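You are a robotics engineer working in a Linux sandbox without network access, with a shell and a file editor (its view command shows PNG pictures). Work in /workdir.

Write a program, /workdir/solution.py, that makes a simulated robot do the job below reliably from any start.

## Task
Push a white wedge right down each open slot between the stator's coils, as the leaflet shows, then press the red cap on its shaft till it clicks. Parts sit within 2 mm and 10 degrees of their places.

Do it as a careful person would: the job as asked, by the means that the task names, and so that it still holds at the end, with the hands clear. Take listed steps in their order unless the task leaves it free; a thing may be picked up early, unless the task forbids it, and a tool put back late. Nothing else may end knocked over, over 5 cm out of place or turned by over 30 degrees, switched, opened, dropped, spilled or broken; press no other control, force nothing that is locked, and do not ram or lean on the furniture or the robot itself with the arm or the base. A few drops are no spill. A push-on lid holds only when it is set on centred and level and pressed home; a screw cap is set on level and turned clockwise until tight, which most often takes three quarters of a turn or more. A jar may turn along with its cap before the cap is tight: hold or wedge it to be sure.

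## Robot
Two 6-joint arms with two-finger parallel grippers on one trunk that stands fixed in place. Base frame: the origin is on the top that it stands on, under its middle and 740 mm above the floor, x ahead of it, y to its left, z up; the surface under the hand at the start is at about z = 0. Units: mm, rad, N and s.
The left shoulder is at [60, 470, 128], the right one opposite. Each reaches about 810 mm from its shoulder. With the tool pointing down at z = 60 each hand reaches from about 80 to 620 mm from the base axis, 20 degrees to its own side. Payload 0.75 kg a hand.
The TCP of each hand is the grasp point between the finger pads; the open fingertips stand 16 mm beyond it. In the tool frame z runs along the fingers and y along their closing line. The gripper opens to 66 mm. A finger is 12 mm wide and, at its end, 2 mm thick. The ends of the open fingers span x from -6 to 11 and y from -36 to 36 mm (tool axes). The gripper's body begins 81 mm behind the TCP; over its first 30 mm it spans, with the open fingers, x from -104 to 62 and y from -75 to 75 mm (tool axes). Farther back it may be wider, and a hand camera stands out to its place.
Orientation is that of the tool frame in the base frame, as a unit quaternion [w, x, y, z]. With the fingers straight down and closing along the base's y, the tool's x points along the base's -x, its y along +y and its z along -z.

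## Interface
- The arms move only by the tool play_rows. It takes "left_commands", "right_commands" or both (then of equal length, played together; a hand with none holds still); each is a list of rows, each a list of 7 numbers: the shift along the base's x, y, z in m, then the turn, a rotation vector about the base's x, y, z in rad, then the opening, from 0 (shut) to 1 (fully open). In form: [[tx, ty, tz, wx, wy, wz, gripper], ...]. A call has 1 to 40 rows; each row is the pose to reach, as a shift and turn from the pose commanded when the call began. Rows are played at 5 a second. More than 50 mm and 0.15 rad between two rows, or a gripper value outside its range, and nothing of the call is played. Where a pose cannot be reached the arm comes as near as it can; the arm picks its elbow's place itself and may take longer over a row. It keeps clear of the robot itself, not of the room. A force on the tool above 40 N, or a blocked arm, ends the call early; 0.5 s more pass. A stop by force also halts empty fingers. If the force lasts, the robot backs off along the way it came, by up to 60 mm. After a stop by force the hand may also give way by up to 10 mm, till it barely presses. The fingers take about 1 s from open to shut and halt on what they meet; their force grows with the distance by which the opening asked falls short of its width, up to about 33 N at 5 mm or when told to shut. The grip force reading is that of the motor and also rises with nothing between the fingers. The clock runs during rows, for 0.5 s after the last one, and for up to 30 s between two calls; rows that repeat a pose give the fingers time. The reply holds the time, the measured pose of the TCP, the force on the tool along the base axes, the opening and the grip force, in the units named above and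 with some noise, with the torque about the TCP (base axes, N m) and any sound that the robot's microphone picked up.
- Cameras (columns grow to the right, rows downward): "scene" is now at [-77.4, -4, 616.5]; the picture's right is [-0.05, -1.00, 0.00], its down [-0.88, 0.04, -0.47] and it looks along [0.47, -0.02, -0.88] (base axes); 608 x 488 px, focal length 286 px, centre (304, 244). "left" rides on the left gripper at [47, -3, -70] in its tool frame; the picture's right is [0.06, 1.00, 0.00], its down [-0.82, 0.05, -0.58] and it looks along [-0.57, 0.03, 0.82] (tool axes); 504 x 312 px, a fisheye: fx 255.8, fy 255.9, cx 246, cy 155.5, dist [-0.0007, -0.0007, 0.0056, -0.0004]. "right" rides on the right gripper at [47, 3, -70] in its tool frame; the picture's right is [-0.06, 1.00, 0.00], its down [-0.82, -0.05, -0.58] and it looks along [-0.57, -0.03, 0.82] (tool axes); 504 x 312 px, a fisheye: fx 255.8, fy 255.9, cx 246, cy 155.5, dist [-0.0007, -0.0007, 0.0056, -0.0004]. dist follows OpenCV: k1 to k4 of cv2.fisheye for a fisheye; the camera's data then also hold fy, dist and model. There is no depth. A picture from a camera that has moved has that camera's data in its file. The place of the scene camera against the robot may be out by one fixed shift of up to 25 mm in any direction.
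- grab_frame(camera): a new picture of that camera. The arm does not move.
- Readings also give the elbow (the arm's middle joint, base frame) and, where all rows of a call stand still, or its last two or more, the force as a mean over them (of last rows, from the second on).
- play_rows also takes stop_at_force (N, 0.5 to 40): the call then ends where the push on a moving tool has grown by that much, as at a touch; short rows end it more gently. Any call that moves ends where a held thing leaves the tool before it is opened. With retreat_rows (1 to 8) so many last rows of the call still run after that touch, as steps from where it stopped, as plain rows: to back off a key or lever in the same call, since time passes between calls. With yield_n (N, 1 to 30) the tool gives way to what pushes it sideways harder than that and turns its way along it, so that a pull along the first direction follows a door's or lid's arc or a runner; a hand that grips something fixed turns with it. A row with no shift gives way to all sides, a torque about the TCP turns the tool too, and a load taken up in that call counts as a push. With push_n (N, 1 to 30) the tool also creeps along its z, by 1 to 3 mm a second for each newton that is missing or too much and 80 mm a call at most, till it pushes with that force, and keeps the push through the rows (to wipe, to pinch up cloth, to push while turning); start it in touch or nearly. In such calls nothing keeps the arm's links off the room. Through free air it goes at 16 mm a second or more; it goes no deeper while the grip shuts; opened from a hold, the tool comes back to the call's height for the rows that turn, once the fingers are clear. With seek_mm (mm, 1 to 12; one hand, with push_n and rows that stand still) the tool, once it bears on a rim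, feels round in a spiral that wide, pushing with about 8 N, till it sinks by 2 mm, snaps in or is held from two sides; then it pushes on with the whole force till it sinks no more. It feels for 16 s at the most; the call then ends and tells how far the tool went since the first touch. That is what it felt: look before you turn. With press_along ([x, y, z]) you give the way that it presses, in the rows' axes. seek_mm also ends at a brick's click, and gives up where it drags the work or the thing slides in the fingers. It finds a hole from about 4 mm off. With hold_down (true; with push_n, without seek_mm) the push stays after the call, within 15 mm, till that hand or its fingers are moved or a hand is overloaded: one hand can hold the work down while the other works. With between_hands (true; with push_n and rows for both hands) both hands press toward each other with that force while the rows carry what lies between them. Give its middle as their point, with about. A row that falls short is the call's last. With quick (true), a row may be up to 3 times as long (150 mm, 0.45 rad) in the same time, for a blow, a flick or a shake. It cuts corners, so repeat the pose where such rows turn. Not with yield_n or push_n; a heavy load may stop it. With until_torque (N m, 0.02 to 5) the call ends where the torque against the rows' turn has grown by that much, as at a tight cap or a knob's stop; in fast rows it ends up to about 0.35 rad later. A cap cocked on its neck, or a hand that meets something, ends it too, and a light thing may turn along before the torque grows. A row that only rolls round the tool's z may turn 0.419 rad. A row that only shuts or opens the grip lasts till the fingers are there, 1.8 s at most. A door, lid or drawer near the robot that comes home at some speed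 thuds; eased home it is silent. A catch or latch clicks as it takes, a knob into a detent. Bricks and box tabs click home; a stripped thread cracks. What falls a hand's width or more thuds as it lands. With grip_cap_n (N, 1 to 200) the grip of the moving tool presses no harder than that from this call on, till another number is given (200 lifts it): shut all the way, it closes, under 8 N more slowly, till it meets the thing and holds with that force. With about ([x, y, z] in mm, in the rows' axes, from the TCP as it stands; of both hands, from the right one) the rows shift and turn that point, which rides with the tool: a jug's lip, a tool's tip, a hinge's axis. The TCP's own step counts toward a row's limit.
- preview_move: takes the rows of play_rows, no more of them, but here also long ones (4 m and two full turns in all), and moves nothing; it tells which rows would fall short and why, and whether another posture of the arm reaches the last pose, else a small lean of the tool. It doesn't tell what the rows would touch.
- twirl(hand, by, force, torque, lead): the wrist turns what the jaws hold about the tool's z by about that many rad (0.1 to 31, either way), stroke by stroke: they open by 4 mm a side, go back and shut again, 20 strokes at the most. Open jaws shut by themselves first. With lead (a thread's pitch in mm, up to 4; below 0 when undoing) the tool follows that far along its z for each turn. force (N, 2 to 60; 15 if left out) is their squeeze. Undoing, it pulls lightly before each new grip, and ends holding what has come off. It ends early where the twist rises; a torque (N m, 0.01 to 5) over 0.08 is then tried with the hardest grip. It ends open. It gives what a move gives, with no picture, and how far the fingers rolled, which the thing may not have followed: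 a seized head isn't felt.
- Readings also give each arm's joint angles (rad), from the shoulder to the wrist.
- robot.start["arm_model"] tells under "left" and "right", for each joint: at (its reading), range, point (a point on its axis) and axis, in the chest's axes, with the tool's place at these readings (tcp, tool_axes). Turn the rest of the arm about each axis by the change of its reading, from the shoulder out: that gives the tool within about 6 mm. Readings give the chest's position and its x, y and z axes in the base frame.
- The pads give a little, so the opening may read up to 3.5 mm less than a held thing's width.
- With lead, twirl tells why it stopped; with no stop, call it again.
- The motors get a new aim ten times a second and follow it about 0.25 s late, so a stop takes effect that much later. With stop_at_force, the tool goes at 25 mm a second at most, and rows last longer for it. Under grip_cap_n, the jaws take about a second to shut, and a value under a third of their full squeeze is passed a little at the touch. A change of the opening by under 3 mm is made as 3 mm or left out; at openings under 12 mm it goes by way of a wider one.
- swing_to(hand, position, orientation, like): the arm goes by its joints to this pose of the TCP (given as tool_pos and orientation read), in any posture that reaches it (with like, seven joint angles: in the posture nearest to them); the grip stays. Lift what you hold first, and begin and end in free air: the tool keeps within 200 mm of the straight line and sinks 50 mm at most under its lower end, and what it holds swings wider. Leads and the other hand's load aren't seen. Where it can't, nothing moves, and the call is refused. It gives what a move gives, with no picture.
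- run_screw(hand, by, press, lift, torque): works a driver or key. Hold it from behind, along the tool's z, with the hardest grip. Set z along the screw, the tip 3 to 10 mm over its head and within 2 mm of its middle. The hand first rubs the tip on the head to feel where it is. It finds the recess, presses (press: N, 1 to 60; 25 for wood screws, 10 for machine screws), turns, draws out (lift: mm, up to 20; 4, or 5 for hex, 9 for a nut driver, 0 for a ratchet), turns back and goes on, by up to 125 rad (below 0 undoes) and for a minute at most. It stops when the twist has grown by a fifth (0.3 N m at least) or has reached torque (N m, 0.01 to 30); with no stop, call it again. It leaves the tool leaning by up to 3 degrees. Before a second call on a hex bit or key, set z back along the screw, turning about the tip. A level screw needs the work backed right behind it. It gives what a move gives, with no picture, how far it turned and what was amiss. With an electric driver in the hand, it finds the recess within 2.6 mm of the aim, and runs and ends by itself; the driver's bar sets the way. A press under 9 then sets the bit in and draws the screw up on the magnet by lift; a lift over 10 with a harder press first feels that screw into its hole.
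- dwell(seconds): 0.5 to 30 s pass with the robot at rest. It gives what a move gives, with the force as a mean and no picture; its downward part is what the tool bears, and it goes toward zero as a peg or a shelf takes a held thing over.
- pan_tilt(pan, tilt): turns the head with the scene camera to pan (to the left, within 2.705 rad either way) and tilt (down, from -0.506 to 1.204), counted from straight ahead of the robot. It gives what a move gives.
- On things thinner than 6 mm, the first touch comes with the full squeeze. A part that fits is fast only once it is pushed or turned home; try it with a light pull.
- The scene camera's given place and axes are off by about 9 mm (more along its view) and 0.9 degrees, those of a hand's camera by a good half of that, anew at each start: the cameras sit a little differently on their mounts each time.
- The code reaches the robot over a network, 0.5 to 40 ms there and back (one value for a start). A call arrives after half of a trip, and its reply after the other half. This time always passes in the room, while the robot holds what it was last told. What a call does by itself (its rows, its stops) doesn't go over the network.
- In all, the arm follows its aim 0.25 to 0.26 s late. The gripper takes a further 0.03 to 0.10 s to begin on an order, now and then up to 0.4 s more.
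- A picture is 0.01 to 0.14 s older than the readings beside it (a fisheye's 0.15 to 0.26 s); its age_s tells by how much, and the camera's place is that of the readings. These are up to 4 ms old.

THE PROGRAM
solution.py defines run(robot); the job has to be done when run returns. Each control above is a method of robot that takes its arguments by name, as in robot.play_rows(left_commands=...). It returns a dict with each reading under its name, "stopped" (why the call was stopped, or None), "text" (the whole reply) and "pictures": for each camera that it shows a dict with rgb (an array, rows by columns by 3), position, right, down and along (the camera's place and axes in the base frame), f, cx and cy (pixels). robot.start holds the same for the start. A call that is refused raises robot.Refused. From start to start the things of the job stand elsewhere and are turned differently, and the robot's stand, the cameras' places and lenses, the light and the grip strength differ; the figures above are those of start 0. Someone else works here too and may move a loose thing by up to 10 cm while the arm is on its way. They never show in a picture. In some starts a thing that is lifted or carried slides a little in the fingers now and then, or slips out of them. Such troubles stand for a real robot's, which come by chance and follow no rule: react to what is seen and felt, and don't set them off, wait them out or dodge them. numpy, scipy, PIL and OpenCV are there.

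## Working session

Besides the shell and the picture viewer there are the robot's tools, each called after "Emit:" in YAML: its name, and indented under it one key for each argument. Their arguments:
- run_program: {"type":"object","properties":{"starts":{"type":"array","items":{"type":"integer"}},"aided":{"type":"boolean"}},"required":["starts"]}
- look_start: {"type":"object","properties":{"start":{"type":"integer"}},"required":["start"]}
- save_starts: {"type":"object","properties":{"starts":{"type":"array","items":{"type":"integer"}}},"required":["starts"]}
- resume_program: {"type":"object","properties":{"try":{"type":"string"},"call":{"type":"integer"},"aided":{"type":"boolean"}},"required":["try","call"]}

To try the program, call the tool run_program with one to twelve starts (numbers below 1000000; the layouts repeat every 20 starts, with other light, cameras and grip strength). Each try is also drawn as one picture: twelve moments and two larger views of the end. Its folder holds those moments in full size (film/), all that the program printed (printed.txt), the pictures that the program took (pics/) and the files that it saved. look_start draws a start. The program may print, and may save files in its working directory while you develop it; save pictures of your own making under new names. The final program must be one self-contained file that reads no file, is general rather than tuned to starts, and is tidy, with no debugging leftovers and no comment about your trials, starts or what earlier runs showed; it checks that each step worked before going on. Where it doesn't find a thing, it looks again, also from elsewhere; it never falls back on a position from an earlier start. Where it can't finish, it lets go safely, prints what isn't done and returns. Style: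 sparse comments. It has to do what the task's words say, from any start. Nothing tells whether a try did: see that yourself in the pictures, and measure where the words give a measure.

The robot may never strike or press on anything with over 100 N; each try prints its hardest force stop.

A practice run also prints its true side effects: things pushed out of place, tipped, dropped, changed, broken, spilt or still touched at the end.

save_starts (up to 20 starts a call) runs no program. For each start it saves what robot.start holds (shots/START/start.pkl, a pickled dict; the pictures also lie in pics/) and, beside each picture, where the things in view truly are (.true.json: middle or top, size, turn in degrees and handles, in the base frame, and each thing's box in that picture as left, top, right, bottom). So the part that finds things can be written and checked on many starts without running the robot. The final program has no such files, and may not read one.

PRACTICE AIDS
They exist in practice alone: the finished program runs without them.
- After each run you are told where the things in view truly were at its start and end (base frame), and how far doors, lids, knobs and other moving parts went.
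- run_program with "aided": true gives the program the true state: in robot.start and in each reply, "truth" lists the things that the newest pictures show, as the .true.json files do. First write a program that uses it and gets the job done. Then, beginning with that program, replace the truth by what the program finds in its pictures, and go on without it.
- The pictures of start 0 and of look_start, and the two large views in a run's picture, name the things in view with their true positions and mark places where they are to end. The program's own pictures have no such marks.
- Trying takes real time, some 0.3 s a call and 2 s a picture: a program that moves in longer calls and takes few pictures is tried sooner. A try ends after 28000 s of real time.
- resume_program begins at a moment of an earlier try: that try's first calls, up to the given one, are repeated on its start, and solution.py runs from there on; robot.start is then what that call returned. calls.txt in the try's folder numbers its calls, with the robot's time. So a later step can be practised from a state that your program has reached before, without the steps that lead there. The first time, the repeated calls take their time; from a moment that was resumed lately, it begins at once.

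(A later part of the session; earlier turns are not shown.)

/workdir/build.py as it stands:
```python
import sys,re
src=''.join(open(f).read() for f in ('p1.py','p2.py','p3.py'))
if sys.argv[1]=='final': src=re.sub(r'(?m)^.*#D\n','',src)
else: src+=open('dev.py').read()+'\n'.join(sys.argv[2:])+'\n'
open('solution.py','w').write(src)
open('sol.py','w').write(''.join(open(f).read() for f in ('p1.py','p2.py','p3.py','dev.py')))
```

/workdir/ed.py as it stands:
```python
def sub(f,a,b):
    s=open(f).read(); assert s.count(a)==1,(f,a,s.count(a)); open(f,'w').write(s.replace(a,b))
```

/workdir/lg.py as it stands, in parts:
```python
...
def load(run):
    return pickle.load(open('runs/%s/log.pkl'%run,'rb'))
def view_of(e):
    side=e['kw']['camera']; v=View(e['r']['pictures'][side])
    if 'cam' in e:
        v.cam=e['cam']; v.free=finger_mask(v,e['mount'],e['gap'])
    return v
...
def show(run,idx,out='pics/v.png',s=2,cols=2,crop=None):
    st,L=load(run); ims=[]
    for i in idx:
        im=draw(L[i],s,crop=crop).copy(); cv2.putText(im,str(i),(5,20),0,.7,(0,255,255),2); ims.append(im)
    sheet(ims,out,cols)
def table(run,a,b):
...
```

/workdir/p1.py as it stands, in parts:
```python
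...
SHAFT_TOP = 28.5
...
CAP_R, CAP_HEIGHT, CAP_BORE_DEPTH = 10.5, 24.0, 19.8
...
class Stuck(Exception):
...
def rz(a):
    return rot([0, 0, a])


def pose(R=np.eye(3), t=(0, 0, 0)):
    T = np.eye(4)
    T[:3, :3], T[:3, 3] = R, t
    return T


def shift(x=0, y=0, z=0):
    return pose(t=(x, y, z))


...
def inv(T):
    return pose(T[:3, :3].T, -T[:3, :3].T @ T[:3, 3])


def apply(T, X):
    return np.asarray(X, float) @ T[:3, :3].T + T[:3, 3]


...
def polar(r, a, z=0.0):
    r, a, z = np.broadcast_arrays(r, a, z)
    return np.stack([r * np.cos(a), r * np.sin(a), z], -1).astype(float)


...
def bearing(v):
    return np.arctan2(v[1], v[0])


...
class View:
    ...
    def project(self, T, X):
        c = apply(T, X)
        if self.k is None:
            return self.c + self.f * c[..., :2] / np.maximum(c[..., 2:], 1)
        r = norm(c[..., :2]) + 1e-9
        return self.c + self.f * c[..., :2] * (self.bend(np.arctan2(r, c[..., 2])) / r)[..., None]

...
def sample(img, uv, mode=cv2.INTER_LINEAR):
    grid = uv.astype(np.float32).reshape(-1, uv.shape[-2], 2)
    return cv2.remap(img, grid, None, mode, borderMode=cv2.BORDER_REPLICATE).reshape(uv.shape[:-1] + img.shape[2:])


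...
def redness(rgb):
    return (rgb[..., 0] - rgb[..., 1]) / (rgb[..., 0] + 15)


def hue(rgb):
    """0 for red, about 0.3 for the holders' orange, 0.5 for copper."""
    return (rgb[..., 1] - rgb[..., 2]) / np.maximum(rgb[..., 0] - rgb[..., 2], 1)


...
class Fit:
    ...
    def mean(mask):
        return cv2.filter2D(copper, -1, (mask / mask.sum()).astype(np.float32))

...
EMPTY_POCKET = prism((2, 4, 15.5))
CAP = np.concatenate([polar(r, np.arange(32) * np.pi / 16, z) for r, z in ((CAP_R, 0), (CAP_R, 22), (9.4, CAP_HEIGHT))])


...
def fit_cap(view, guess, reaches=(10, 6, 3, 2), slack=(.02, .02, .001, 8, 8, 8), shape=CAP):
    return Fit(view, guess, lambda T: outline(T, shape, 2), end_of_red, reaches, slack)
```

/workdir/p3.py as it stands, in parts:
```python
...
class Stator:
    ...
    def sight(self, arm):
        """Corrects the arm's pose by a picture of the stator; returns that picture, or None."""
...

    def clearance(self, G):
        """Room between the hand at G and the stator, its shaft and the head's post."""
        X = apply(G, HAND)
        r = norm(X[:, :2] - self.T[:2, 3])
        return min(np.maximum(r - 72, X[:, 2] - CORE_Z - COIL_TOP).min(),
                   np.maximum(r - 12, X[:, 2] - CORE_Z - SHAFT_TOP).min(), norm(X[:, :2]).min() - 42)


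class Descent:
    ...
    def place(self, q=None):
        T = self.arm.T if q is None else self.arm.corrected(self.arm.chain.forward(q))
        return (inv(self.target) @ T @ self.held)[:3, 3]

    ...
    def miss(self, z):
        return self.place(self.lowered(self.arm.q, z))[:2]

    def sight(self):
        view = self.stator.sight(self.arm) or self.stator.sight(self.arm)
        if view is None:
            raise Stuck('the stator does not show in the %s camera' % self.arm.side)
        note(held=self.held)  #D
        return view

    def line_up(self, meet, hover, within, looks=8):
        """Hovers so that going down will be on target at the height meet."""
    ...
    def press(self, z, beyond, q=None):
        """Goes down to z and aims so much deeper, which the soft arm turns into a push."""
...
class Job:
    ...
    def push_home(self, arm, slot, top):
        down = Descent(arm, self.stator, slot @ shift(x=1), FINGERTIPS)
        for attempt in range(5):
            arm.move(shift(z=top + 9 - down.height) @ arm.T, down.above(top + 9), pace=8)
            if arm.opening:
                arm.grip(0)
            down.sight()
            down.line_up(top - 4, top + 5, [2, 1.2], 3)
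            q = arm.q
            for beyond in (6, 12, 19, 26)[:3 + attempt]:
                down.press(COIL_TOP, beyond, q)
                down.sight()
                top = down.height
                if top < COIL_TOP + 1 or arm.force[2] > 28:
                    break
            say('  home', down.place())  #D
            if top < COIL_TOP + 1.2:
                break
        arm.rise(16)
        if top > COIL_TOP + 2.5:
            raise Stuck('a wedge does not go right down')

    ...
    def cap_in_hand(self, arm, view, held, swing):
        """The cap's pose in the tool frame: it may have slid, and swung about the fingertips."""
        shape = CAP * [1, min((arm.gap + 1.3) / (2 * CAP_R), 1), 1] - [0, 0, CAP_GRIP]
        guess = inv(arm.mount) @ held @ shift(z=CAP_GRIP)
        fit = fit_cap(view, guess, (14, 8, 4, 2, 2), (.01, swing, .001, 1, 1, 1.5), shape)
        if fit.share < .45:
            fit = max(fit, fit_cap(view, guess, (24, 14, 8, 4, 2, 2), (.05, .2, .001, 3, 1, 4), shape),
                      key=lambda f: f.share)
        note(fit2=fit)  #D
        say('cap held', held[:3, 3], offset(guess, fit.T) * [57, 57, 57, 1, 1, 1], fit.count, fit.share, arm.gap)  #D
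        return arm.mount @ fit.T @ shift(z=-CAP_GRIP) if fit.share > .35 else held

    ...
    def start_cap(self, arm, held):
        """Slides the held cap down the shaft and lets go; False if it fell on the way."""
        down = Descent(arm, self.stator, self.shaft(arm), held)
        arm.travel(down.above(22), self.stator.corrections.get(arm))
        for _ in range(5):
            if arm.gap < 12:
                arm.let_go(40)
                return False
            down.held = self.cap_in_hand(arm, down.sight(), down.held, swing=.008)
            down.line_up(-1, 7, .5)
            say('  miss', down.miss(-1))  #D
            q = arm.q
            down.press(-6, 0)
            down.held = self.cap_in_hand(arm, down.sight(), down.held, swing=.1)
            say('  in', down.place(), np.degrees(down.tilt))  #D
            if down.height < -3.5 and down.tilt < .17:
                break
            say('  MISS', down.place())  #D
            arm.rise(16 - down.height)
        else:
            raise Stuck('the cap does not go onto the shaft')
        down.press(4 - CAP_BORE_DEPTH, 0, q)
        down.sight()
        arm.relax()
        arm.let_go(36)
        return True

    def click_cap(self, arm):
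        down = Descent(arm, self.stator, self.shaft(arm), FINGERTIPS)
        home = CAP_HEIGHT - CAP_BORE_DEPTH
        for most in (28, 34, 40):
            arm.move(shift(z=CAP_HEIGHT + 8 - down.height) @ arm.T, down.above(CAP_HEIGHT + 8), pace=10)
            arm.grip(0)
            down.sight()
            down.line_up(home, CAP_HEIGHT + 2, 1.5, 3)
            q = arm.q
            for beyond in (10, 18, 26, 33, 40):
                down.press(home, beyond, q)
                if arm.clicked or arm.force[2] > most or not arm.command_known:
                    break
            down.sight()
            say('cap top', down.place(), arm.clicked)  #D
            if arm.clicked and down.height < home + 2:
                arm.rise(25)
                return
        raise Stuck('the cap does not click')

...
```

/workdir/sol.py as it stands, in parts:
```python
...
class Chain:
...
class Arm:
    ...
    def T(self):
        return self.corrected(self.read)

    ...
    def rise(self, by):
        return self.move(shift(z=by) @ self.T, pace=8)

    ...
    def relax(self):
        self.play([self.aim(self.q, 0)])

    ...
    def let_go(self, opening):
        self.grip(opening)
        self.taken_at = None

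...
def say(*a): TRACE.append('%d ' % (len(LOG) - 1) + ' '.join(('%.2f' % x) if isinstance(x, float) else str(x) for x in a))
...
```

```bash
cd /workdir && cat > t12.py <<'E'
import sys,glob
from lg import *
D=[]
for d in sorted(glob.glob('runs/019*')+glob.glob('runs/02[01]*')):
    st,L=load(d[5:]); CG={'019':9,'020':14,'021':13}[d[5:8]]; items=[]
    for i in range(1,len(L)):
        e=L[i]
        if e.get('tag')=='cap' and not items: pre=e
        if 'start_cap' in e['who'] and e['call']=='grab_frame' and 'S' in e and len(items)<4: items.append((e,view_of(e),L[i-1]['who'][1]=='press'))
    if items: D.append((st,CG,pre,view_of(pre),items))
for prof in (((10.5,0),(10.5,22),(9.4,24)),((10.5,0),(10.5,22),(10,24)),((10,0),(10.5,.7),(10.5,22),(9.4,24)),((9.7,0),(10.5,1),(10.5,22),(9.7,24)),((10,0),(10.5,.7),(10.5,22.5),(10,24)),((9.7,0),(10.5,1),(10.5,22.5),(10,24))):
    C=np.concatenate([polar(r,np.arange(32)*np.pi/16,z) for r,z in prof]); E=[];S=[]
    for st,CG,pre,pv,items in D:
        f=fit_cap(pv,pre['fit']['T'],shape=C); S.append(f.share)
        p=(pre['cam']@f.T)[:3,3]; T=pre['cam']@inv(pre['mount'])
        held=inv(T)@pose(rz(bearing(T[:,0])),p); held[1,3]=0
        for n,(e,v,pr) in enumerate(items):
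            tr=e['r']['truth']; tr=tr.get('things') if isinstance(tr,dict) else tr
            c=[t for t in tr if 'cap' in t['name']][0]; s=[t for t in tr if 'stator' in t['name']][0]
            shape=C*[1,min(e['gap']+1.3,21)/21,1]-[0,0,CG]
            f=fit_cap(v,inv(e['mount'])@held@shift(z=CG),(14,8,4,2,2),(.01,.1 if pr else .008,.001,1,1,1.5),shape)
            held=e['mount']@f.T@shift(z=-CG)
            o=e['S'][:3,3]*[1,1,0]; R=rz(bearing(Chain(st,e['side']).shoulder-o))
            X=e['S']@inv(e['fit']['T'])@f.T
            E.append([*R.T@(apply(X,[0,0,12-CG])-o-np.array(c['centre'])+np.array(s['centre'])*[1,1,0]),np.degrees(np.arccos(X[2,2]))-c['tilt'],f.share,2 if pr else min(n,1)])
    E=np.array(E); print(prof,'stand',np.mean(S).round(3))
    for k in range(3): print('   ',k,E[E[:,5]==k,:5].mean(0),E[E[:,5]==k,:4].std(0))
E
python3 t12.py
```

```text
((10.5, 0), (10.5, 22), (9.4, 24)) stand 0.836
    0 [-0.1   0.05  0.07  0.21  0.71] [0.6  0.37 0.81 0.69]
    1 [-0.17 -0.13  0.73  0.13  0.69] [0.72 0.64 0.8  0.7 ]
    2 [-0.65 -0.    0.1  -0.14  0.81] [0.63 0.24 0.99 1.51]
((10.5, 0), (10.5, 22), (10, 24)) stand 0.776
    0 [-0.85  0.08 -1.01  0.24  0.71] [0.75 0.35 0.64 0.71]
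    1 [-0.87 -0.13 -0.34  0.23  0.72] [0.84 0.63 0.74 0.79]
    2 [-1.22 -0.01 -0.74 -0.18  0.79] [0.95 0.25 1.01 1.49]
((10, 0), (10.5, 0.7), (10.5, 22), (9.4, 24)) stand 0.793
    0 [0.74 0.07 0.59 0.19 0.69] [0.41 0.38 0.77 0.75]
    1 [ 0.62 -0.11  1.2   0.14  0.67] [0.54 0.66 0.78 0.73]
    2 [ 0.23 -0.03  0.65 -0.13  0.77] [0.54 0.22 0.96 1.4 ]
((9.7, 0), (10.5, 1), (10.5, 22), (9.7, 24)) stand 0.761
    0 [0.89 0.   0.34 0.2  0.65] [0.48 0.39 0.59 0.72]
    1 [ 0.76 -0.16  0.97  0.11  0.67] [0.53 0.7  0.75 0.81]
    2 [ 0.35 -0.02  0.4  -0.35  0.8 ] [0.57 0.23 0.92 1.41]
((10, 0), (10.5, 0.7), (10.5, 22.5), (10, 24)) stand 0.838
    0 [ 0.03 -0.02 -0.49  0.26  0.67] [0.46 0.32 0.55 0.67]
    1 [-0.04 -0.18  0.18  0.14  0.71] [0.61 0.67 0.7  0.8 ]
    2 [-0.39 -0.02 -0.31 -0.33  0.8 ] [0.58 0.23 0.91 1.27]
((9.7, 0), (10.5, 1), (10.5, 22.5), (10, 24)) stand 0.82
    0 [ 0.48  0.04 -0.24  0.2   0.67] [0.45 0.41 0.56 0.69]
    1 [ 0.49 -0.23  0.42  0.06  0.69] [0.6  0.7  0.79 0.66]
    2 [ 0.08 -0.02 -0.09 -0.22  0.82] [0.58 0.23 0.91 1.36]
```

```bash
cd /workdir && cat > e22.py <<'E'
from ed import sub
sub('p1.py','''CAP = np.concatenate([polar(r, np.arange(32) * np.pi / 16, z) for r, z in ((CAP_R, 0), (CAP_R, 22), (9.4, CAP_HEIGHT))])''',
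'''CAP = np.concatenate([polar(r, np.arange(32) * np.pi / 16, z)
                      for r, z in ((10, 0), (CAP_R, .7), (CAP_R, 22.5), (10, CAP_HEIGHT))])''')
sub('p3.py','if fit.share < .45:\n            fit = max(fit, fit_cap','if fit.share < .55:\n            fit = max(fit, fit_cap')
s=open('p3.py').read()
a=s.index("        for _ in range(5):\n            if arm.gap < 12:"); b=s.index("    def click_cap")
s=s[:a]+'''        for _ in range(7):
            if arm.gap < 12:
                arm.let_go(40)
                return self.stator.capped(arm)
            down.held = self.cap_in_hand(arm, down.sight(), down.held, swing=.008)
            down.line_up(-1, 7, .55)
            say('  miss', down.miss(-1))  #D
            q = arm.q
            for aim, enough in ((-6, -3), (4 - CAP_BORE_DEPTH, -6.5)):
                down.press(aim, 0, q)
                down.held = self.cap_in_hand(arm, down.sight(), down.held, swing=.1)
                say('  in', down.place(), np.degrees(down.tilt))  #D
                if down.height > enough or down.tilt > .16:
                    break
            else:
                arm.relax()
                arm.let_go(36)
                return True
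            say('  MISS', down.place())  #D
            arm.rise(16 - down.height)
        raise Stuck('the cap does not go onto the shaft')

'''+s[b:]
open('p3.py','w').write(s)
sub('p3.py','for most in (28, 34, 40):','for attempt in range(5):')
sub('p3.py','''                if arm.clicked or arm.force[2] > most or not arm.command_known:
''','''                cocked = down.height > home + 5 and beyond > 9 * attempt
                if arm.clicked or cocked or not arm.command_known:
''')
sub('p3.py','if arm.clicked and down.height < home + 2:','if arm.clicked and down.height < home + 3:')
sub('p3.py','''    def clearance(self, G):''','''    def capped(self, arm):
        view = self.sight(arm)
        if view is None:
            return False
        top = sample(view.rgb, view.project(inv(view.cam) @ self.T, polar(5, np.arange(6), SHAFT_TOP))).mean(0)
        return redness(top) > .35 and hue(top) < .19

    def clearance(self, G):''')
E
python3 e22.py && python3 build.py dev LIMIT=16 && python3 -c "import sol"
```

```text
(no output)
```

Emit:
run_program:
  starts: [22,23,29,35,36,31]

```text
start 22: the program ran to its end; ended at 627 s after 452 calls; force stops 0; side effects: none; picture: runs/022_start22/film.png
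truly, at the start (base frame, mm): hard slot wedge middle [100.0, 214.0, 22.0], turned -101.0 degrees; hard slot wedge middle [140.0, 207.0, 22.0], turned -101.0 degrees; hard slot wedge middle [179.0, 199.0, 22.0], turned -101.0 degrees; hard slot wedge middle [218.0, 191.0, 22.0], turned -101.0 degrees; hard slot wedge middle [257.0, 184.0, 22.0], turned -101.0 degrees; hard slot wedge middle [297.0, 176.0, 22.0], turned -101.0 degrees; hard slot wedge middle [191.0, -202.0, 22.0], turned -73.0 degrees; hard slot wedge middle [229.0, -190.0, 22.0], turned -73.0 degrees; hard slot wedge middle [267.0, -178.0, 22.0], turned -73.0 degrees; hard slot wedge middle [305.0, -166.0, 22.0], turned -73.0 degrees; hard slot wedge middle [344.0, -154.0, 22.0], turned -73.0 degrees; shaft cap middle [231.0, -74.0, 12.0], turned 23.0 degrees; half-wedged stator middle [310.0, 50.0, 74.0], turned -90.0 degrees; wedge holder middle [286.0, -172.0, 8.0], turned -73.0 degrees; wedge holder middle [198.0, 195.0, 8.0], turned -101.0 degrees; wedging leaflet middle [573.0, -2.0, 133.0], turned -78.0 degrees
truly, at the end (base frame, mm): hard slot wedge middle [310.0, 97.0, 101.0], turned -90.0 degrees; hard slot wedge middle [276.0, 83.0, 101.0], turned -43.0 degrees; hard slot wedge middle [266.0, 68.0, 101.0], turned -22.0 degrees; hard slot wedge middle [292.0, 94.0, 101.0], turned -67.0 degrees; hard slot wedge middle [328.0, 94.0, 101.0], turned -112.0 degrees; hard slot wedge middle [311.0, 2.0, 101.0], turned -90.0 degrees; shaft cap middle [310.0, 50.0, 130.0], turned 23.0 degrees; wedge holder middle [202.0, 195.0, 8.0], turned -101.0 degrees; wedge holder middle [288.0, -172.0, 8.0], turned -73.0 degrees; half-wedged stator middle [310.0, 50.0, 74.0], turned -90.0 degrees
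Every slot holds a wedge and the cap has clicked.

start 23: the program ran to its end; ended at 516 s after 394 calls; force stops 0; side effects: none; picture: runs/022_start23/film.png
truly, at the start (base frame, mm): hard slot wedge middle [230.0, 228.0, 22.0], turned -105.0 degrees; hard slot wedge middle [269.0, 218.0, 22.0], turned -105.0 degrees; hard slot wedge middle [307.0, 207.0, 22.0], turned -105.0 degrees; hard slot wedge middle [346.0, 197.0, 22.0], turned -105.0 degrees; hard slot wedge middle [385.0, 187.0, 22.0], turned -105.0 degrees; hard slot wedge middle [423.0, 176.0, 22.0], turned -105.0 degrees; hard slot wedge middle [249.0, -226.0, 22.0], turned -88.0 degrees; hard slot wedge middle [289.0, -225.0, 22.0], turned -88.0 degrees; hard slot wedge middle [328.0, -224.0, 22.0], turned -88.0 degrees; hard slot wedge middle [368.0, -223.0, 22.0], turned -88.0 degrees; hard slot wedge middle [408.0, -222.0, 22.0], turned -88.0 degrees; shaft cap middle [148.0, -57.0, 12.0], turned -96.0 degrees; half-wedged stator middle [360.0, 0.0, 74.0], turned -90.0 degrees; wedge holder middle [327.0, 202.0, 8.0], turned -105.0 degrees; wedge holder middle [348.0, -223.0, 8.0], turned -88.0 degrees; wedging leaflet middle [617.0, 9.0, 133.0], turned -90.0 degrees
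truly, at the end (base frame, mm): hard slot wedge middle [360.0, 47.0, 101.0], turned -90.0 degrees; hard slot wedge middle [327.0, 33.0, 101.0], turned -45.0 degrees; hard slot wedge middle [313.0, 0.0, 101.0], turned 0.0 degrees; hard slot wedge middle [316.0, 18.0, 101.0], turned -23.0 degrees; hard slot wedge middle [342.0, 44.0, 101.0], turned -67.0 degrees; hard slot wedge middle [378.0, 44.0, 101.0], turned -112.0 degrees; hard slot wedge middle [360.0, -48.0, 101.0], turned -90.0 degrees; hard slot wedge middle [378.0, -44.0, 101.0], turned -67.0 degrees; hard slot wedge middle [342.0, -44.0, 101.0], turned -112.0 degrees; shaft cap middle [360.0, 0.0, 130.0], turned -117.0 degrees; wedge holder middle [349.0, -223.0, 8.0], turned -88.0 degrees; wedge holder middle [327.0, 203.0, 8.0], turned -105.0 degrees; half-wedged stator middle [360.0, 0.0, 74.0], turned -90.0 degrees
Every slot holds a wedge and the cap has clicked.

start 29: the program ran to its end; ended at 581 s after 412 calls; force stops 1, the hardest at 40 N; side effects: none; picture: runs/022_start29/film.png
truly, at the start (base frame, mm): hard slot wedge middle [179.0, -249.0, 22.0], turned 101.0 degrees; hard slot wedge middle [140.0, -257.0, 22.0], turned 101.0 degrees; hard slot wedge middle [101.0, -265.0, 22.0], turned 101.0 degrees; hard slot wedge middle [62.0, -273.0, 22.0], turned 101.0 degrees; hard slot wedge middle [278.0, 171.0, 22.0], turned 93.0 degrees; hard slot wedge middle [238.0, 169.0, 22.0], turned 93.0 degrees; hard slot wedge middle [198.0, 167.0, 22.0], turned 93.0 degrees; hard slot wedge middle [158.0, 165.0, 22.0], turned 93.0 degrees; hard slot wedge middle [118.0, 164.0, 22.0], turned 93.0 degrees; shaft cap middle [161.0, 43.0, 12.0], turned 87.0 degrees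; half-wedged stator middle [140.0, -50.0, 74.0], turned 90.0 degrees; wedge holder middle [160.0, -253.0, 8.0], turned 101.0 degrees
truly, at the end (base frame, mm): hard slot wedge middle [188.0, -51.0, 101.0], turned 180.0 degrees; hard slot wedge middle [122.0, -7.0, 101.0], turned 112.0 degrees; hard slot wedge middle [184.0, -33.0, 101.0], turned 22.0 degrees; hard slot wedge middle [159.0, -7.0, 101.0], turned 67.0 degrees; hard slot wedge middle [141.0, -3.0, 101.0], turned 90.0 degrees; hard slot wedge middle [174.0, -17.0, 101.0], turned 45.0 degrees; shaft cap middle [140.0, -51.0, 130.0], turned 104.0 degrees; wedge holder middle [162.0, -254.0, 8.0], turned 102.0 degrees; wedge holder middle [178.0, 167.0, 8.0], turned 93.0 degrees; half-wedged stator middle [140.0, -51.0, 74.0], turned 90.0 degrees
Every slot holds a wedge and the cap has clicked.

start 35: the program ran to its end; ended at 834 s after 579 calls; force stops 0; side effects: none; picture: runs/022_start35/film.png
truly, at the start (base frame, mm): hard slot wedge middle [257.0, -256.0, 22.0], turned 73.0 degrees; hard slot wedge middle [219.0, -244.0, 22.0], turned 73.0 degrees; hard slot wedge middle [181.0, -233.0, 22.0], turned 73.0 degrees; hard slot wedge middle [142.0, -221.0, 22.0], turned 73.0 degrees; hard slot wedge middle [104.0, -210.0, 22.0], turned 73.0 degrees; hard slot wedge middle [66.0, -198.0, 22.0], turned 73.0 degrees; hard slot wedge middle [240.0, 236.0, 22.0], turned 83.0 degrees; hard slot wedge middle [200.0, 240.0, 22.0], turned 83.0 degrees; hard slot wedge middle [160.0, 245.0, 22.0], turned 83.0 degrees; hard slot wedge middle [120.0, 250.0, 22.0], turned 83.0 degrees; hard slot wedge middle [81.0, 255.0, 22.0], turned 83.0 degrees; shaft cap middle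 [165.0, 93.0, 12.0], turned -11.0 degrees; half-wedged stator middle [140.0, 0.0, 74.0], turned 90.0 degrees; wedge holder middle [162.0, -227.0, 8.0], turned 73.0 degrees; wedge holder middle [140.0, 248.0, 8.0], turned 83.0 degrees
truly, at the end (base frame, mm): hard slot wedge middle [188.0, -1.0, 101.0], turned 180.0 degrees; hard slot wedge middle [184.0, 18.0, 101.0], turned 22.0 degrees; hard slot wedge middle [174.0, 33.0, 101.0], turned 45.0 degrees; hard slot wedge middle [140.0, 47.0, 101.0], turned 90.0 degrees; hard slot wedge middle [122.0, 44.0, 101.0], turned 112.0 degrees; hard slot wedge middle [159.0, 43.0, 101.0], turned 67.0 degrees; shaft cap middle [140.0, 0.0, 130.0], turned 16.0 degrees; wedge holder middle [161.0, -228.0, 8.0], turned 73.0 degrees; wedge holder middle [141.0, 250.0, 8.0], turned 83.0 degrees; half-wedged stator middle [140.0, 0.0, 74.0], turned 90.0 degrees
Every slot holds a wedge and the cap has clicked.

start 36: the program ran to its end; ended at 561 s after 415 calls; force stops 1, the hardest at 94 N; side effects: none; picture: runs/022_start36/film.png
truly, at the start (base frame, mm): hard slot wedge middle [203.0, 225.0, 22.0], turned -111.0 degrees; hard slot wedge middle [240.0, 211.0, 22.0], turned -111.0 degrees; hard slot wedge middle [277.0, 197.0, 22.0], turned -111.0 degrees; hard slot wedge middle [315.0, 183.0, 22.0], turned -111.0 degrees; hard slot wedge middle [352.0, 169.0, 22.0], turned -111.0 degrees; hard slot wedge middle [390.0, 154.0, 22.0], turned -111.0 degrees; hard slot wedge middle [103.0, -240.0, 22.0], turned -101.0 degrees; hard slot wedge middle [143.0, -248.0, 22.0], turned -101.0 degrees; hard slot wedge middle [182.0, -255.0, 22.0], turned -101.0 degrees; hard slot wedge middle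 [221.0, -262.0, 22.0], turned -101.0 degrees; hard slot wedge middle [261.0, -270.0, 22.0], turned -101.0 degrees; shaft cap middle [199.0, -51.0, 12.0], turned -86.0 degrees; half-wedged stator middle [310.0, -50.0, 74.0], turned -90.0 degrees; wedge holder middle [202.0, -259.0, 8.0], turned -101.0 degrees; wedge holder middle [296.0, 190.0, 8.0], turned -111.0 degrees; wedging leaflet middle [575.0, -174.0, 133.0], turned -96.0 degrees
truly, at the end (base frame, mm): hard slot wedge middle [299.0, -4.0, 101.0], turned -77.0 degrees; hard slot wedge middle [269.0, -25.0, 101.0], turned -33.0 degrees; hard slot wedge middle [263.0, -61.0, 101.0], turned 13.0 degrees; hard slot wedge middle [263.0, -42.0, 101.0], turned -10.0 degrees; hard slot wedge middle [282.0, -12.0, 101.0], turned -55.0 degrees; hard slot wedge middle [318.0, -4.0, 101.0], turned -100.0 degrees; hard slot wedge middle [271.0, -78.0, 101.0], turned -145.0 degrees; hard slot wedge middle [284.0, -91.0, 101.0], turned -123.0 degrees; hard slot wedge middle [320.0, -98.0, 111.0], turned -77.0 degrees; hard slot wedge middle [221.0, -225.0, 6.0], turned -101.0 degrees; hard slot wedge middle [302.0, -97.0, 101.0], turned -101.0 degrees; shaft cap middle [199.0, -51.0, 12.0], turned -86.0 degrees; wedge holder middle [202.0, -259.0, 8.0], turned -101.0 degrees; wedge holder middle [297.0, 190.0, 8.0], turned -111.0 degrees; wedging leaflet middle [575.0, -174.0, 133.0], turned -96.0 degrees; half-wedged stator middle [310.0, -51.0, 74.0], turned -77.0 degrees
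Not done: 1 wedge(s) and the cap; a wedge does not enter its slot.

start 31: the program ran to its end; ended at 675 s after 506 calls; force stops 0; side effects: none; picture: runs/022_start31/film.png
truly, at the start (base frame, mm): hard slot wedge middle [105.0, 265.0, 22.0], turned -106.0 degrees; hard slot wedge middle [144.0, 254.0, 22.0], turned -106.0 degrees; hard slot wedge middle [182.0, 243.0, 22.0], turned -106.0 degrees; hard slot wedge middle [221.0, 232.0, 22.0], turned -106.0 degrees; hard slot wedge middle [209.0, -157.0, 22.0], turned -107.0 degrees; hard slot wedge middle [247.0, -168.0, 22.0], turned -107.0 degrees; hard slot wedge middle [285.0, -180.0, 22.0], turned -107.0 degrees; hard slot wedge middle [323.0, -192.0, 22.0], turned -107.0 degrees; hard slot wedge middle [362.0, -204.0, 22.0], turned -107.0 degrees; shaft cap middle [117.0, 64.0, 12.0], turned -145.0 degrees; half-wedged stator middle [310.0, 50.0, 74.0], turned -90.0 degrees; wedge holder middle [202.0, 238.0, 8.0], turned -106.0 degrees; wedging leaflet middle [609.0, 27.0, 133.0], turned -80.0 degrees; wedge holder middle [304.0, -186.0, 8.0], turned -107.0 degrees
truly, at the end (base frame, mm): hard slot wedge middle [310.0, 98.0, 101.0], turned -89.0 degrees; hard slot wedge middle [277.0, 84.0, 101.0], turned -45.0 degrees; hard slot wedge middle [263.0, 50.0, 101.0], turned 0.0 degrees; hard slot wedge middle [266.0, 68.0, 101.0], turned -23.0 degrees; hard slot wedge middle [292.0, 94.0, 101.0], turned -67.0 degrees; hard slot wedge middle [328.0, 94.0, 101.0], turned -113.0 degrees; hard slot wedge middle [266.0, 32.0, 101.0], turned -158.0 degrees; hard slot wedge middle [277.0, 16.0, 101.0], turned -135.0 degrees; hard slot wedge middle [292.0, 6.0, 101.0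], turned -113.0 degrees; shaft cap middle [310.0, 50.0, 130.0], turned -133.0 degrees; wedge holder middle [201.0, 237.0, 8.0], turned -106.0 degrees; wedge holder middle [301.0, -187.0, 8.0], turned -107.0 degrees; half-wedged stator middle [310.0, 50.0, 74.0], turned -90.0 degrees
Every slot holds a wedge and the cap has clicked.
```

```bash
cd /workdir; cat > sm.py <<'E'
import sys,glob,re
import numpy as np
for d in sorted(glob.glob('runs/%s_*'%sys.argv[1]),key=lambda s:int(s.split('start')[1].split('_')[0])):
    if len(sys.argv)>2 and d.split('start')[1] not in sys.argv[2:]: continue
    try: T=open(d+'/trace.txt').read().split('\n')
    except: print(d,'no trace'); continue
    homes=[float(l.strip(' ]').split()[-1]) for l in T if ' home ' in l]
    print('==',d,'homes',np.round(homes,1).tolist())
    tops=0
    for l in T:
        w=l.split()
        if len(w)<3: continue
        if w[1]=='tops':
            v=np.array(l.split('[')[1].strip(' ]').split(),float); print('  ',w[0],'tops',(v>.55).sum(),'min wedged',v[v>.55].min(),'max open',v[v<=.55].max(initial=0))
        elif 'snap' in l and 'stopped' not in l: pass
        elif w[1] not in ('SLOT','picked','miss','press','home','stator','holder','inhand','white','cap','off','in') or w[2] in ('grasp','gap','top'): print('  ',l[:170])
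E
python3 sm.py 022
```

```text
== runs/022_start22 homes [6.7, 6.8, 6.8, 7.1, 6.8, 6.8, 6.8, 6.7, 6.7, 6.7, 6.7]
   10 tops 5 min wedged 1.4 max open 0.2
   64 tops 6 min wedged 1.2 max open 0.2
   140 tops 8 min wedged 1.2 max open 0.2
   277 tops 12 min wedged 0.9 max open 0.1
   415 tops 16 min wedged 1.0 max open 0.0
   420 tops 16 min wedged 1.0 max open 0.0
   426 cap grasp right [-114.59   20.  ] 20 0 21.29
   450 cap top [-0.82 -1.5   4.79] True
== runs/022_start23 homes [6.7, 6.7, 6.8, 6.7, 6.7, 6.8, 6.8, 7.0, 6.8, 6.8, 6.7]
   10 tops 5 min wedged 1.4 max open 0.1
   61 tops 6 min wedged 1.3 max open 0.2
   159 tops 9 min wedged 1.1 max open 0.1
   331 tops 15 min wedged 0.9 max open 0.0
   361 tops 16 min wedged 0.9 max open 0.0
   367 cap grasp right [-102.16    0.  ] 20 0 42.30
   392 cap top [-1.47 -0.14  4.27] True
== runs/022_start29 homes [7.2, 7.1, 7.1, 7.0, 7.0, 7.1, 7.0, 6.8, 6.9, 6.9, 6.9]
   10 tops 5 min wedged 1.5 max open 0.1
   41 tops 6 min wedged 1.3 max open 0.3
   71 tops 7 min wedged 1.4 max open 0.3
   101 tops 8 min wedged 1.0 max open 0.3
   132 tops 9 min wedged 1.0 max open 0.3
   222 !! ['press', 'push_home'] ['stopped in row 4 (left hand): the force on the tool passed its limit at 40 N (the readings are from after the stop); the commanded pose is
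   258 tops 13 min wedged 0.9 max open 0.1
   327 tops 15 min wedged 0.9 max open 0.0
   374 tops 16 min wedged 0.9 max open 0.0
   380 cap grasp left [74.19 30.  ] 20 0 12.24
   410 cap top [-1.16 -0.5   3.91] True
== runs/022_start31 homes [6.6, 6.6, 6.6, 6.8, 6.8, 6.6, 6.9, 7.0, 6.9, 7.0, 7.0]
   10 tops 5 min wedged 1.5 max open 0.1
   192   MISS [-1.1   0.23  7.26]
   205   MISS [-1.22  0.72  7.21]
   353   MISS [-0.34  1.37 -0.18]
   457 tops 16 min wedged 1.0 max open 0.0
   462 tops 16 min wedged 1.0 max open 0.0
   468 cap grasp left [113.88   0.  ] 20 0 20.57
   481   MISS [-0.88 -0.76 -1.12]
   504 cap top [-0.19 -1.4   3.83] True
== runs/022_start35 homes [6.8, 6.8, 6.7, 6.7, 6.8, 6.8, 6.7, 7.0, 6.7, 6.8, 6.8]
   10 tops 5 min wedged 1.5 max open 0.1
   89 tops 7 min wedged 1.2 max open 0.2
   176 tops 9 min wedged 0.9 max open 0.2
   233 tops 10 min wedged 0.9 max open 0.2
   270 tops 11 min wedged 0.9 max open 0.1
   303 tops 12 min wedged 0.9 max open 0.1
   322   MISS [ 0.23 -1.5   0.1 ]
   338   MISS [ 0.08 -1.49  1.01]
   376 tops 13 min wedged 0.9 max open 0.1
   391   MISS [-0.26 -1.58  1.13]
   431   MISS [-0.43 -1.22  2.11]
   484 tops 15 min wedged 0.9 max open 0.1
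   535 tops 16 min wedged 0.9 max open 0.0
   540 tops 16 min wedged 1.0 max open 0.0
   546 cap grasp left [75.75 30.  ] 20 0 13.09
   577 cap top [-1.89 -0.59  3.99] True
== runs/022_start36 homes [6.7, 6.6, 6.6, 7.3, 6.6, 6.6, 6.6, 6.6, 6.7, 6.7]
   10 tops 5 min wedged 1.5 max open 0.2
   44 tops 6 min wedged 1.5 max open 0.2
   81 tops 7 min wedged 1.5 max open 0.2
   123 tops 8 min wedged 1.5 max open 0.2
   336 !! ['grip', 'let_go'] ['stopped in row 1 (right hand): the force on the tool passed its limit at 94 N (the readings are from after the stop); the commanded pose is no
   352 tops 15 min wedged 0.6 max open 0.1
   391   MISS [-0.56  0.63  6.06]
   399   MISS [-0.41  0.52  5.89]
   403   MISS [-0.47 -0.25  5.85]
   409   MISS [-0.38  1.05  5.83]
```

```bash
cd /workdir && awk '$1>=316 && $1<=395' runs/022_start36/trace.txt | cut -c1-170; python3 - <<'E'
from lg import *
table('022_start36',328,346)
st,L=load('022_start36')
print(L[336]['r']['text'])
idx=[i for i in range(326,348) if L[i]['call']=='grab_frame']
print(idx)
show('022_start36',idx[-6:],s=1,cols=3)
E
```

```text
317   white [nan nan nan nan nan nan nan nan nan 1.3 1.4 1.7 0.  0.1 nan nan]
317 SLOT 12 right
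324 picked -20 lean 0 [ 3.54 -0.   35.8 ] [-0.27  0.69 -0.26  0.14  0.15  0.02] 0.58 6.50
331   miss [0.41 0.35]
332   press -4 6 [ 0.38 -0.21 -5.85] [-6. -6.  6.]
333   press -13.50 12 [  0.32  -0.18 -13.49] [-4. -6. 15.]
336 !! ['grip', 'let_go'] ['stopped in row 1 (right hand): the force on the tool passed its limit at 94 N (the readings are from after the stop); the commanded pose is no
343   press 6.30 6 [1.31 0.46 7.03] [ -7. -12.   7.]
344   home [1.51 0.8  6.67]
346   white [nan nan nan nan nan nan nan nan nan nan 1.2 1.4 nan 0.8 0.1 nan]
348   white [1.5 nan nan nan nan nan nan nan 1.1 1.3 1.4 1.2 1.7 0.6 0.1 1.5]
352   white [1.7 2.  1.7 1.6 1.5 1.4 1.5 1.6 nan nan nan nan nan nan nan 1.7]
352 tops [1.5 2.  1.7 1.6 1.5 1.4 1.5 1.6 1.1 1.3 1.4 1.2 1.7 0.6 0.1 1.5]
352 SLOT 13 right
360 picked 20 lean 0 [ 3.64 -0.   34.88] [-0.23  0.58 -0.11  0.1   0.38 -0.  ] 0.49 6.50
389   miss [ 0.02 -0.02]
390   press -4 6 [-0.45  0.34  6.45] [ -9. -12.  16.]
391   MISS [-0.56  0.63  6.06]
328 grab_frame ['sight', 'sight', 'line_up']
329 play_rows ['land', 'line_up', 'start_wedge'] 443.3 right [307.5 -92.2 153.7] [-0.  3.  6.] 6.5 23.9
330 play_rows ['land', 'line_up', 'start_wedge'] 445.2 right [308.  -92.7 154. ] [1. 2. 5.] 6.5 23.9
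331 grab_frame ['sight', 'sight', 'line_up']
332 play_rows ['press', 'start_wedge', 'wedge_slot'] 447.2 right [307.9 -91.9 139.2] [-6. -6.  6.] 6.5 23.9
333 play_rows ['press', 'start_wedge', 'wedge_slot'] 449.0 right [308.3 -91.4 131.5] [-4. -6. 15.] 6.5 24.1
334 grab_frame ['sight', 'sight', 'start_wedge']
335 play_rows ['relax', 'start_wedge', 'wedge_slot'] 449.8 right [308.3 -91.5 131.7] [-1. -1.  1.] 6.5 24.5
336 play_rows ['grip', 'let_go', 'start_wedge'] 451.0 right [312.3 -90.8 141.8] [ 1. -0.  2.] 20.8 0.1
337 play_rows ['move', 'push_home', 'wedge_slot'] 452.9 right [309.4 -90.6 161.6] [ 9. 16.  2.] 14.8 0.1
338 play_rows ['grip', 'push_home', 'wedge_slot'] 453.9 right [308.9 -90.7 161.6] [ 5.  9. -1.] 0.0 19.1
339 grab_frame ['sight', 'sight', 'push_home']
340 swing_to ['line_up', 'push_home', 'wedge_slot'] 454.8 right [308.2 -91.6 163.8] [-4. -6. -6.] 0.0 18.9
341 play_rows ['land', 'line_up', 'push_home'] 456.9 right [299.7 -94.  148.7] [0. 2. 6.] 0.0 18.9
342 grab_frame ['sight', 'sight', 'line_up']
343 play_rows ['press', 'push_home', 'wedge_slot'] 459.1 right [300.2 -93.5 132.4] [ -7. -12.   7.] 0.0 18.9
344 grab_frame ['sight', 'sight', 'push_home']
345 play_rows ['move', 'rise', 'push_home'] 461.1 right [299.9 -93.6 149.6] [-0. -0. -7.] 0.0 18.7
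time_s: 451.0
left_tool_pos: [334.1, 366.2, 259.1]
left_orientation: [0.007, 0.678, 0.733, 0.046]
left_contact_force: [4.7, -1.6, 5.4]
left_mean force: [10.08, -5.39, 4.56]
left_wrist_torque: [0.07, 0.38, 0.01]
left_finger_gap: 0.0
left_finger_force: 17.1
left_joint angles: [0.419, -0.244, 0.0, 1.733, -0.084, 1.611, -1.08]
left_elbow: [45.8, 476.0, 434.0]
right_tool_pos: [312.3, -90.8, 141.8]
right_orientation: [0.006, -0.69, 0.724, -0.004]
right_contact_force: [0.6, -0.3, 1.8]
right_mean force: [-0.67, -0.74, 1.31]
right_wrist_torque: [-0.1, 0.16, 0.02]
right_finger_gap: 20.8
right_finger_force: 0.1
right_joint angles: [0.988, 0.346, 0.0, 1.388, -0.01, 1.398, -0.534]
right_elbow: [147.1, -338.1, 390.1]
right joints allow a turn about the tool's z of: [3.491, -2.443]
chest position: [0.0, 0.1, 127.8]
chest axes: [[1.0, 0.0, 0.0], [0.0, 1.0, 0.0], [0.0, 0.0, 1.0]]
head pan, tilt: [-0.197, 1.131]
stops so far: 1, the hardest at 94 N
stopped in row 1 (right hand): the force on the tool passed its limit at 94 N (the readings are from after the stop); the commanded pose is now the measured one
[326, 328, 331, 334, 339, 342, 344, 346]
```

View /workdir/pics/v.png

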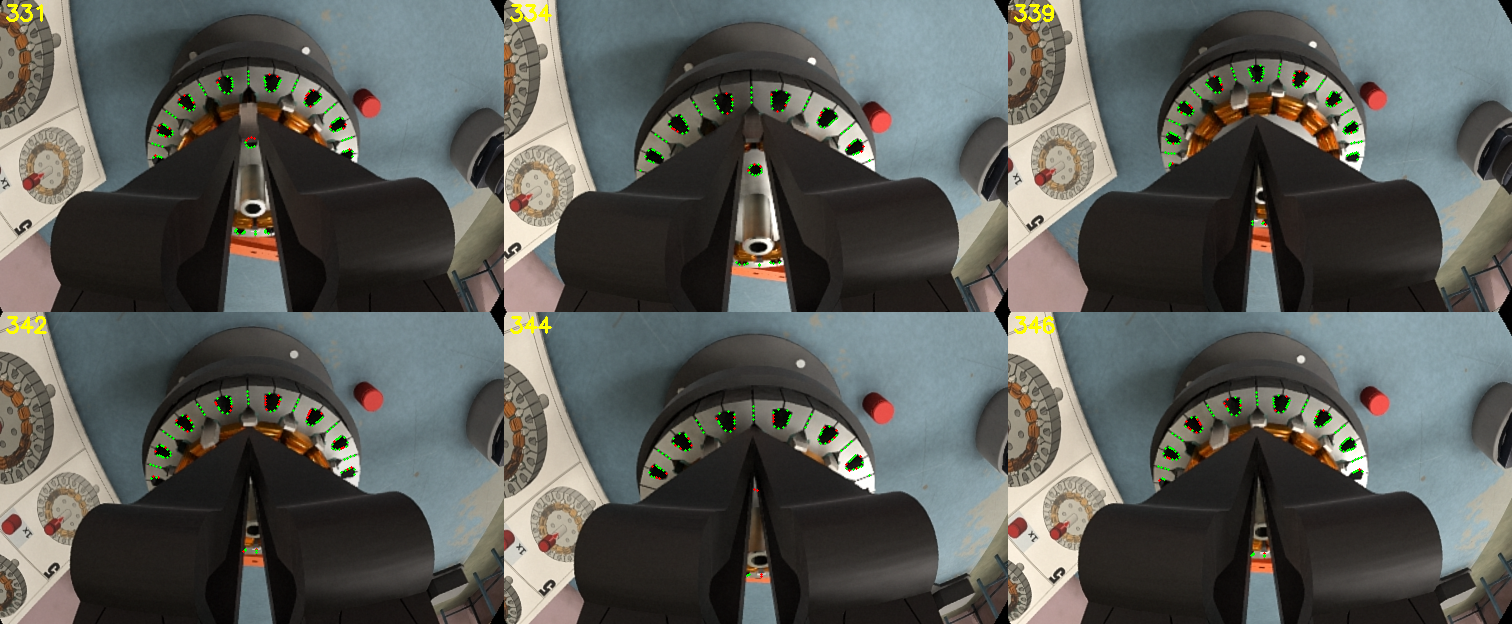

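```bash
cd /workdir && awk '$1>=208 && $1<=232' runs/022_start29/trace.txt | cut -c1-130; echo; awk '($1>=176 && $1<=222)||($1>=335&&$1<=366)' runs/022_start31/trace.txt | cut -c1-130; echo; awk '($1>=303 && $1<=445)' runs/022_start35/trace.txt | grep -v -E "white|tops|home|6.30" | cut -c1-130
```

```text
208   press -13.30 22 [-0.21 -0.16 -9.64] [-1.  7. 22.]
210   press -13.30 30 [-0.2  -0.04 -9.53] [-4. 14. 26.]
218   press 6.30 6 [-0.03 -0.01 17.5 ] [-4. 15. 14.]
220   press 6.30 12 [-0.16 -0.15 17.19] [-2.  7. 20.]
222 !! ['press', 'push_home'] ['stopped in row 4 (left hand): the force on the tool passed its limit at 40 N (the readings are fro
222   press 6.30 19 [-0.52 -0.6   7.07] [  2. -10.   4.]
223   home [-0.28  0.82  6.97]
225   white [1.6 1.7 0.  0.2 0.2 nan nan nan nan nan nan nan nan nan nan nan]
225 SLOT 2 left

177   white [nan nan nan nan nan 1.6 1.6 1.4 0.  0.2 nan nan nan nan nan nan]
177 SLOT 8 left
184 picked 20 lean 0 [ 1.91 -0.   35.08] [ 0.06  0.38  0.4   0.22  0.12 -0.03] 0.79 6.40
190   miss [-0.05 -0.14]
191   press -4 6 [-0.44  0.81  8.48] [-5. 11. 17.]
192   MISS [-1.1   0.23  7.26]
203   miss [-0.41 -0.3 ]
204   press -4 6 [-0.53  0.58  8.07] [-5. 12. 16.]
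205   MISS [-1.22  0.72  7.21]
221   miss [0.06 0.27]
222   press -4 6 [ 0.08  0.27 -5.82] [-1.  2.  7.]
350   miss [0.28 1.24]
351   press -4 6 [-0.11  1.54  1.3 ] [-10. -19.   6.]
352   press -4 12 [-0.45  1.46  1.2 ] [ 1.  3. 19.]
353   MISS [-0.34  1.37 -0.18]

303 SLOT 2 left
311 picked -60 lean 0 [ 4.18 -0.   35.95] [-0.06  0.58 -0.1  -0.1   0.18  0.04] 0.46 6.10
319   miss [ 0.05 -0.36]
320   press -4 6 [-0.23 -0.94  0.49] [-1.  5. 13.]
321   press -4 12 [-0.17 -0.89  0.42] [-3. 11. 15.]
322   MISS [ 0.23 -1.5   0.1 ]
335   miss [-0.01 -0.04]
336   press -4 6 [-0.17 -0.89  1.77] [-3. 15. 11.]
337   press -4 12 [-0.24 -0.96  1.77] [-3.  9. 18.]
338   MISS [ 0.08 -1.49  1.01]
359   miss [-0.42 -0.09]
360   press -4 6 [-0.91  0.64 -5.29] [-1. -0. 11.]
361   press -13.60 12 [ -0.37   1.03 -13.53] [-4. 14. 10.]
376 SLOT 3 left
384 picked 60 lean 0 [ 4.   0.  36.8] [ 0.13 -0.07  0.26  0.03 -0.01  0.  ] 0.47 6.10
388   miss [-0.07  0.26]
389   press -4 6 [-0.41 -1.09  1.7 ] [-2. 13. 12.]
390   press -4 12 [-0.34 -1.13  1.6 ] [-1.  7. 19.]
391   MISS [-0.26 -1.58  1.13]
402   miss [ 0.22 -0.27]
403   press -4 6 [ 0.    0.22 -6.42] [-0.  1.  8.]
404   press -14.50 12 [  0.66   0.35 -14.53] [-2. 13. 11.]
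414 SLOT 4 left
421 picked -20 lean 0 [ 4.73 -0.   36.05] [-0.08  0.5   0.01 -0.07  0.18  0.08] 0.51 6.10
429   miss [ 0.13 -0.22]
430   press -4 6 [-0.6  -0.66  3.01] [-4. 13. 12.]
431   MISS [-0.43 -1.22  2.11]
```

```bash
cd /workdir && cat > t13.py <<'E'
import sys,glob,re
import numpy as np
np.set_printoptions(suppress=True,precision=2,linewidth=170)
def vec(l): return np.array(l.split('[')[1].split(']')[0].split(),float)
for d in sorted(glob.glob('runs/%s_*'%sys.argv[1])):
    T=open(d+'/trace.txt').read().split('\n'); R={'left':[],'right':[]}; W=[]; B=[]
    for i,l in enumerate(T):
        w=l.split()
        if len(w)<3: continue
        if w[1]=='SLOT': k=int(w[2]); side=w[3]
        if w[1]=='picked': n0=int(w[0])
        if w[1]=='miss' and 'press -4' in T[i+1]: R[side].append([*(vec(T[i+1])[:2]-vec(l)),vec(T[i+1])[2],int(w[0])-n0]); n0=int(w[0])
        if w[1]=='home':
            B.append(T[i-1].split()[3])
            if 'white' in T[i+1]: W.append(vec(T[i+1])[k])
    print(d,'white',np.array(W),'beyond',' '.join(B))
    for s in R:
        a=np.array(R[s]); print('   ',s,'drift',a[:,:2].mean(0),a[:,:2].std(0),'z',a[:,2].round(1),'calls',a[:,3].astype(int))
E
python3 t13.py 022
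```

```text
runs/022_start22 white [nan 1.8 nan 1.4 1.5 1.4 nan 1.5 1.4 1.7 nan] beyond 12 6 6 6 6 6 19 12 12 6 12
    left drift [0.02 0.38] [0.53 0.27] z [-4.3 -7.3 -5.6 -5.9 -7.1 -6.7] calls [24  7 24  4  8  4]
    right drift [-0.32 -0.13] [0.2  0.35] z [-1.8 -3.9 -5.4 -3.6 -3.4] calls [23 26  4 13  8]
runs/022_start23 white [nan 1.9 1.6 nan 1.5 1.5 1.6 1.4 1.4 nan 1.4] beyond 12 12 12 19 6 6 12 12 12 6 6
    left drift [-0.09  0.62] [0.41 0.23] z [-3.6 -2.5 -4.9 -4.  -5.4 -5.3] calls [22  8  6  9  7  6]
    right drift [-0.18 -0.28] [0.26 0.15] z [-5.1 -4.4 -4.5 -5.3 -5.3] calls [ 4 14  4  8  5]
runs/022_start29 white [nan nan nan nan 1.5 1.5 1.7 nan 1.5 nan 1.4] beyond 6 6 6 6 12 6 19 12 6 12 12
    left drift [-0.09  0.11] [0.14 0.21] z [-2.1 -5.9 -5.3 -3.6 -3.8] calls [ 7  4 19  4  9]
    right drift [ 0.14 -0.57] [0.37 0.3 ] z [-6.3 -6.9 -8.5 -7.2 -4.3 -6. ] calls [4 5 5 6 5 9]
runs/022_start31 white [1.7 1.7 1.6 1.5 1.4 1.6 1.7 1.6 1.6 1.4 nan] beyond 6 6 12 6 6 6 12 6 12 19 12
    left drift [-0.01  0.58] [0.31 0.33] z [-7.  -8.2 -4.9 -5.5 -5.6  8.5  8.1 -5.8] calls [14  5  7 22 17  6 13 18]
    right drift [-0.44 -0.02] [0.32 0.21] z [-4.1 -5.1  1.3 -4.5 -2.1 -4.5] calls [16  7 40 20  4 15]
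runs/022_start35 white [1.2 nan 1.5 nan nan nan nan nan 1.4 nan nan] beyond 6 6 12 6 6 12 6 6 6 6 12
    left drift [-0.23 -0.02] [0.26 0.75] z [-6.4  0.5  1.8 -5.3  1.7 -6.4  3.  -5.4 -5.2] calls [ 6  8 16 24  4 14  8 34 24]
    right drift [-0.18 -0.42] [0.34 0.42] z [-6.1 -5.6 -4.8 -7.6 -7.8 -5. ] calls [29  4 27 12 32  8]
runs/022_start36 white [nan nan nan 1.7 1.7 2.  1.7 1.4 1.7 nan] beyond 6 19 12 6 6 19 6 6 6 6
    left drift [-0.03  0.07] [0.27 0.25] z [-6.7 -2.4 -5.7 -6.  -5.2 -1.8] calls [ 8  8 15 12  7 28]
    right drift [-0.35  0.04] [0.37 0.42] z [-6.4 -6.2 -6.6 -5.8  6.4  6.   5.6  6.2] calls [ 8  7  8  7 29  8  4  6]
```

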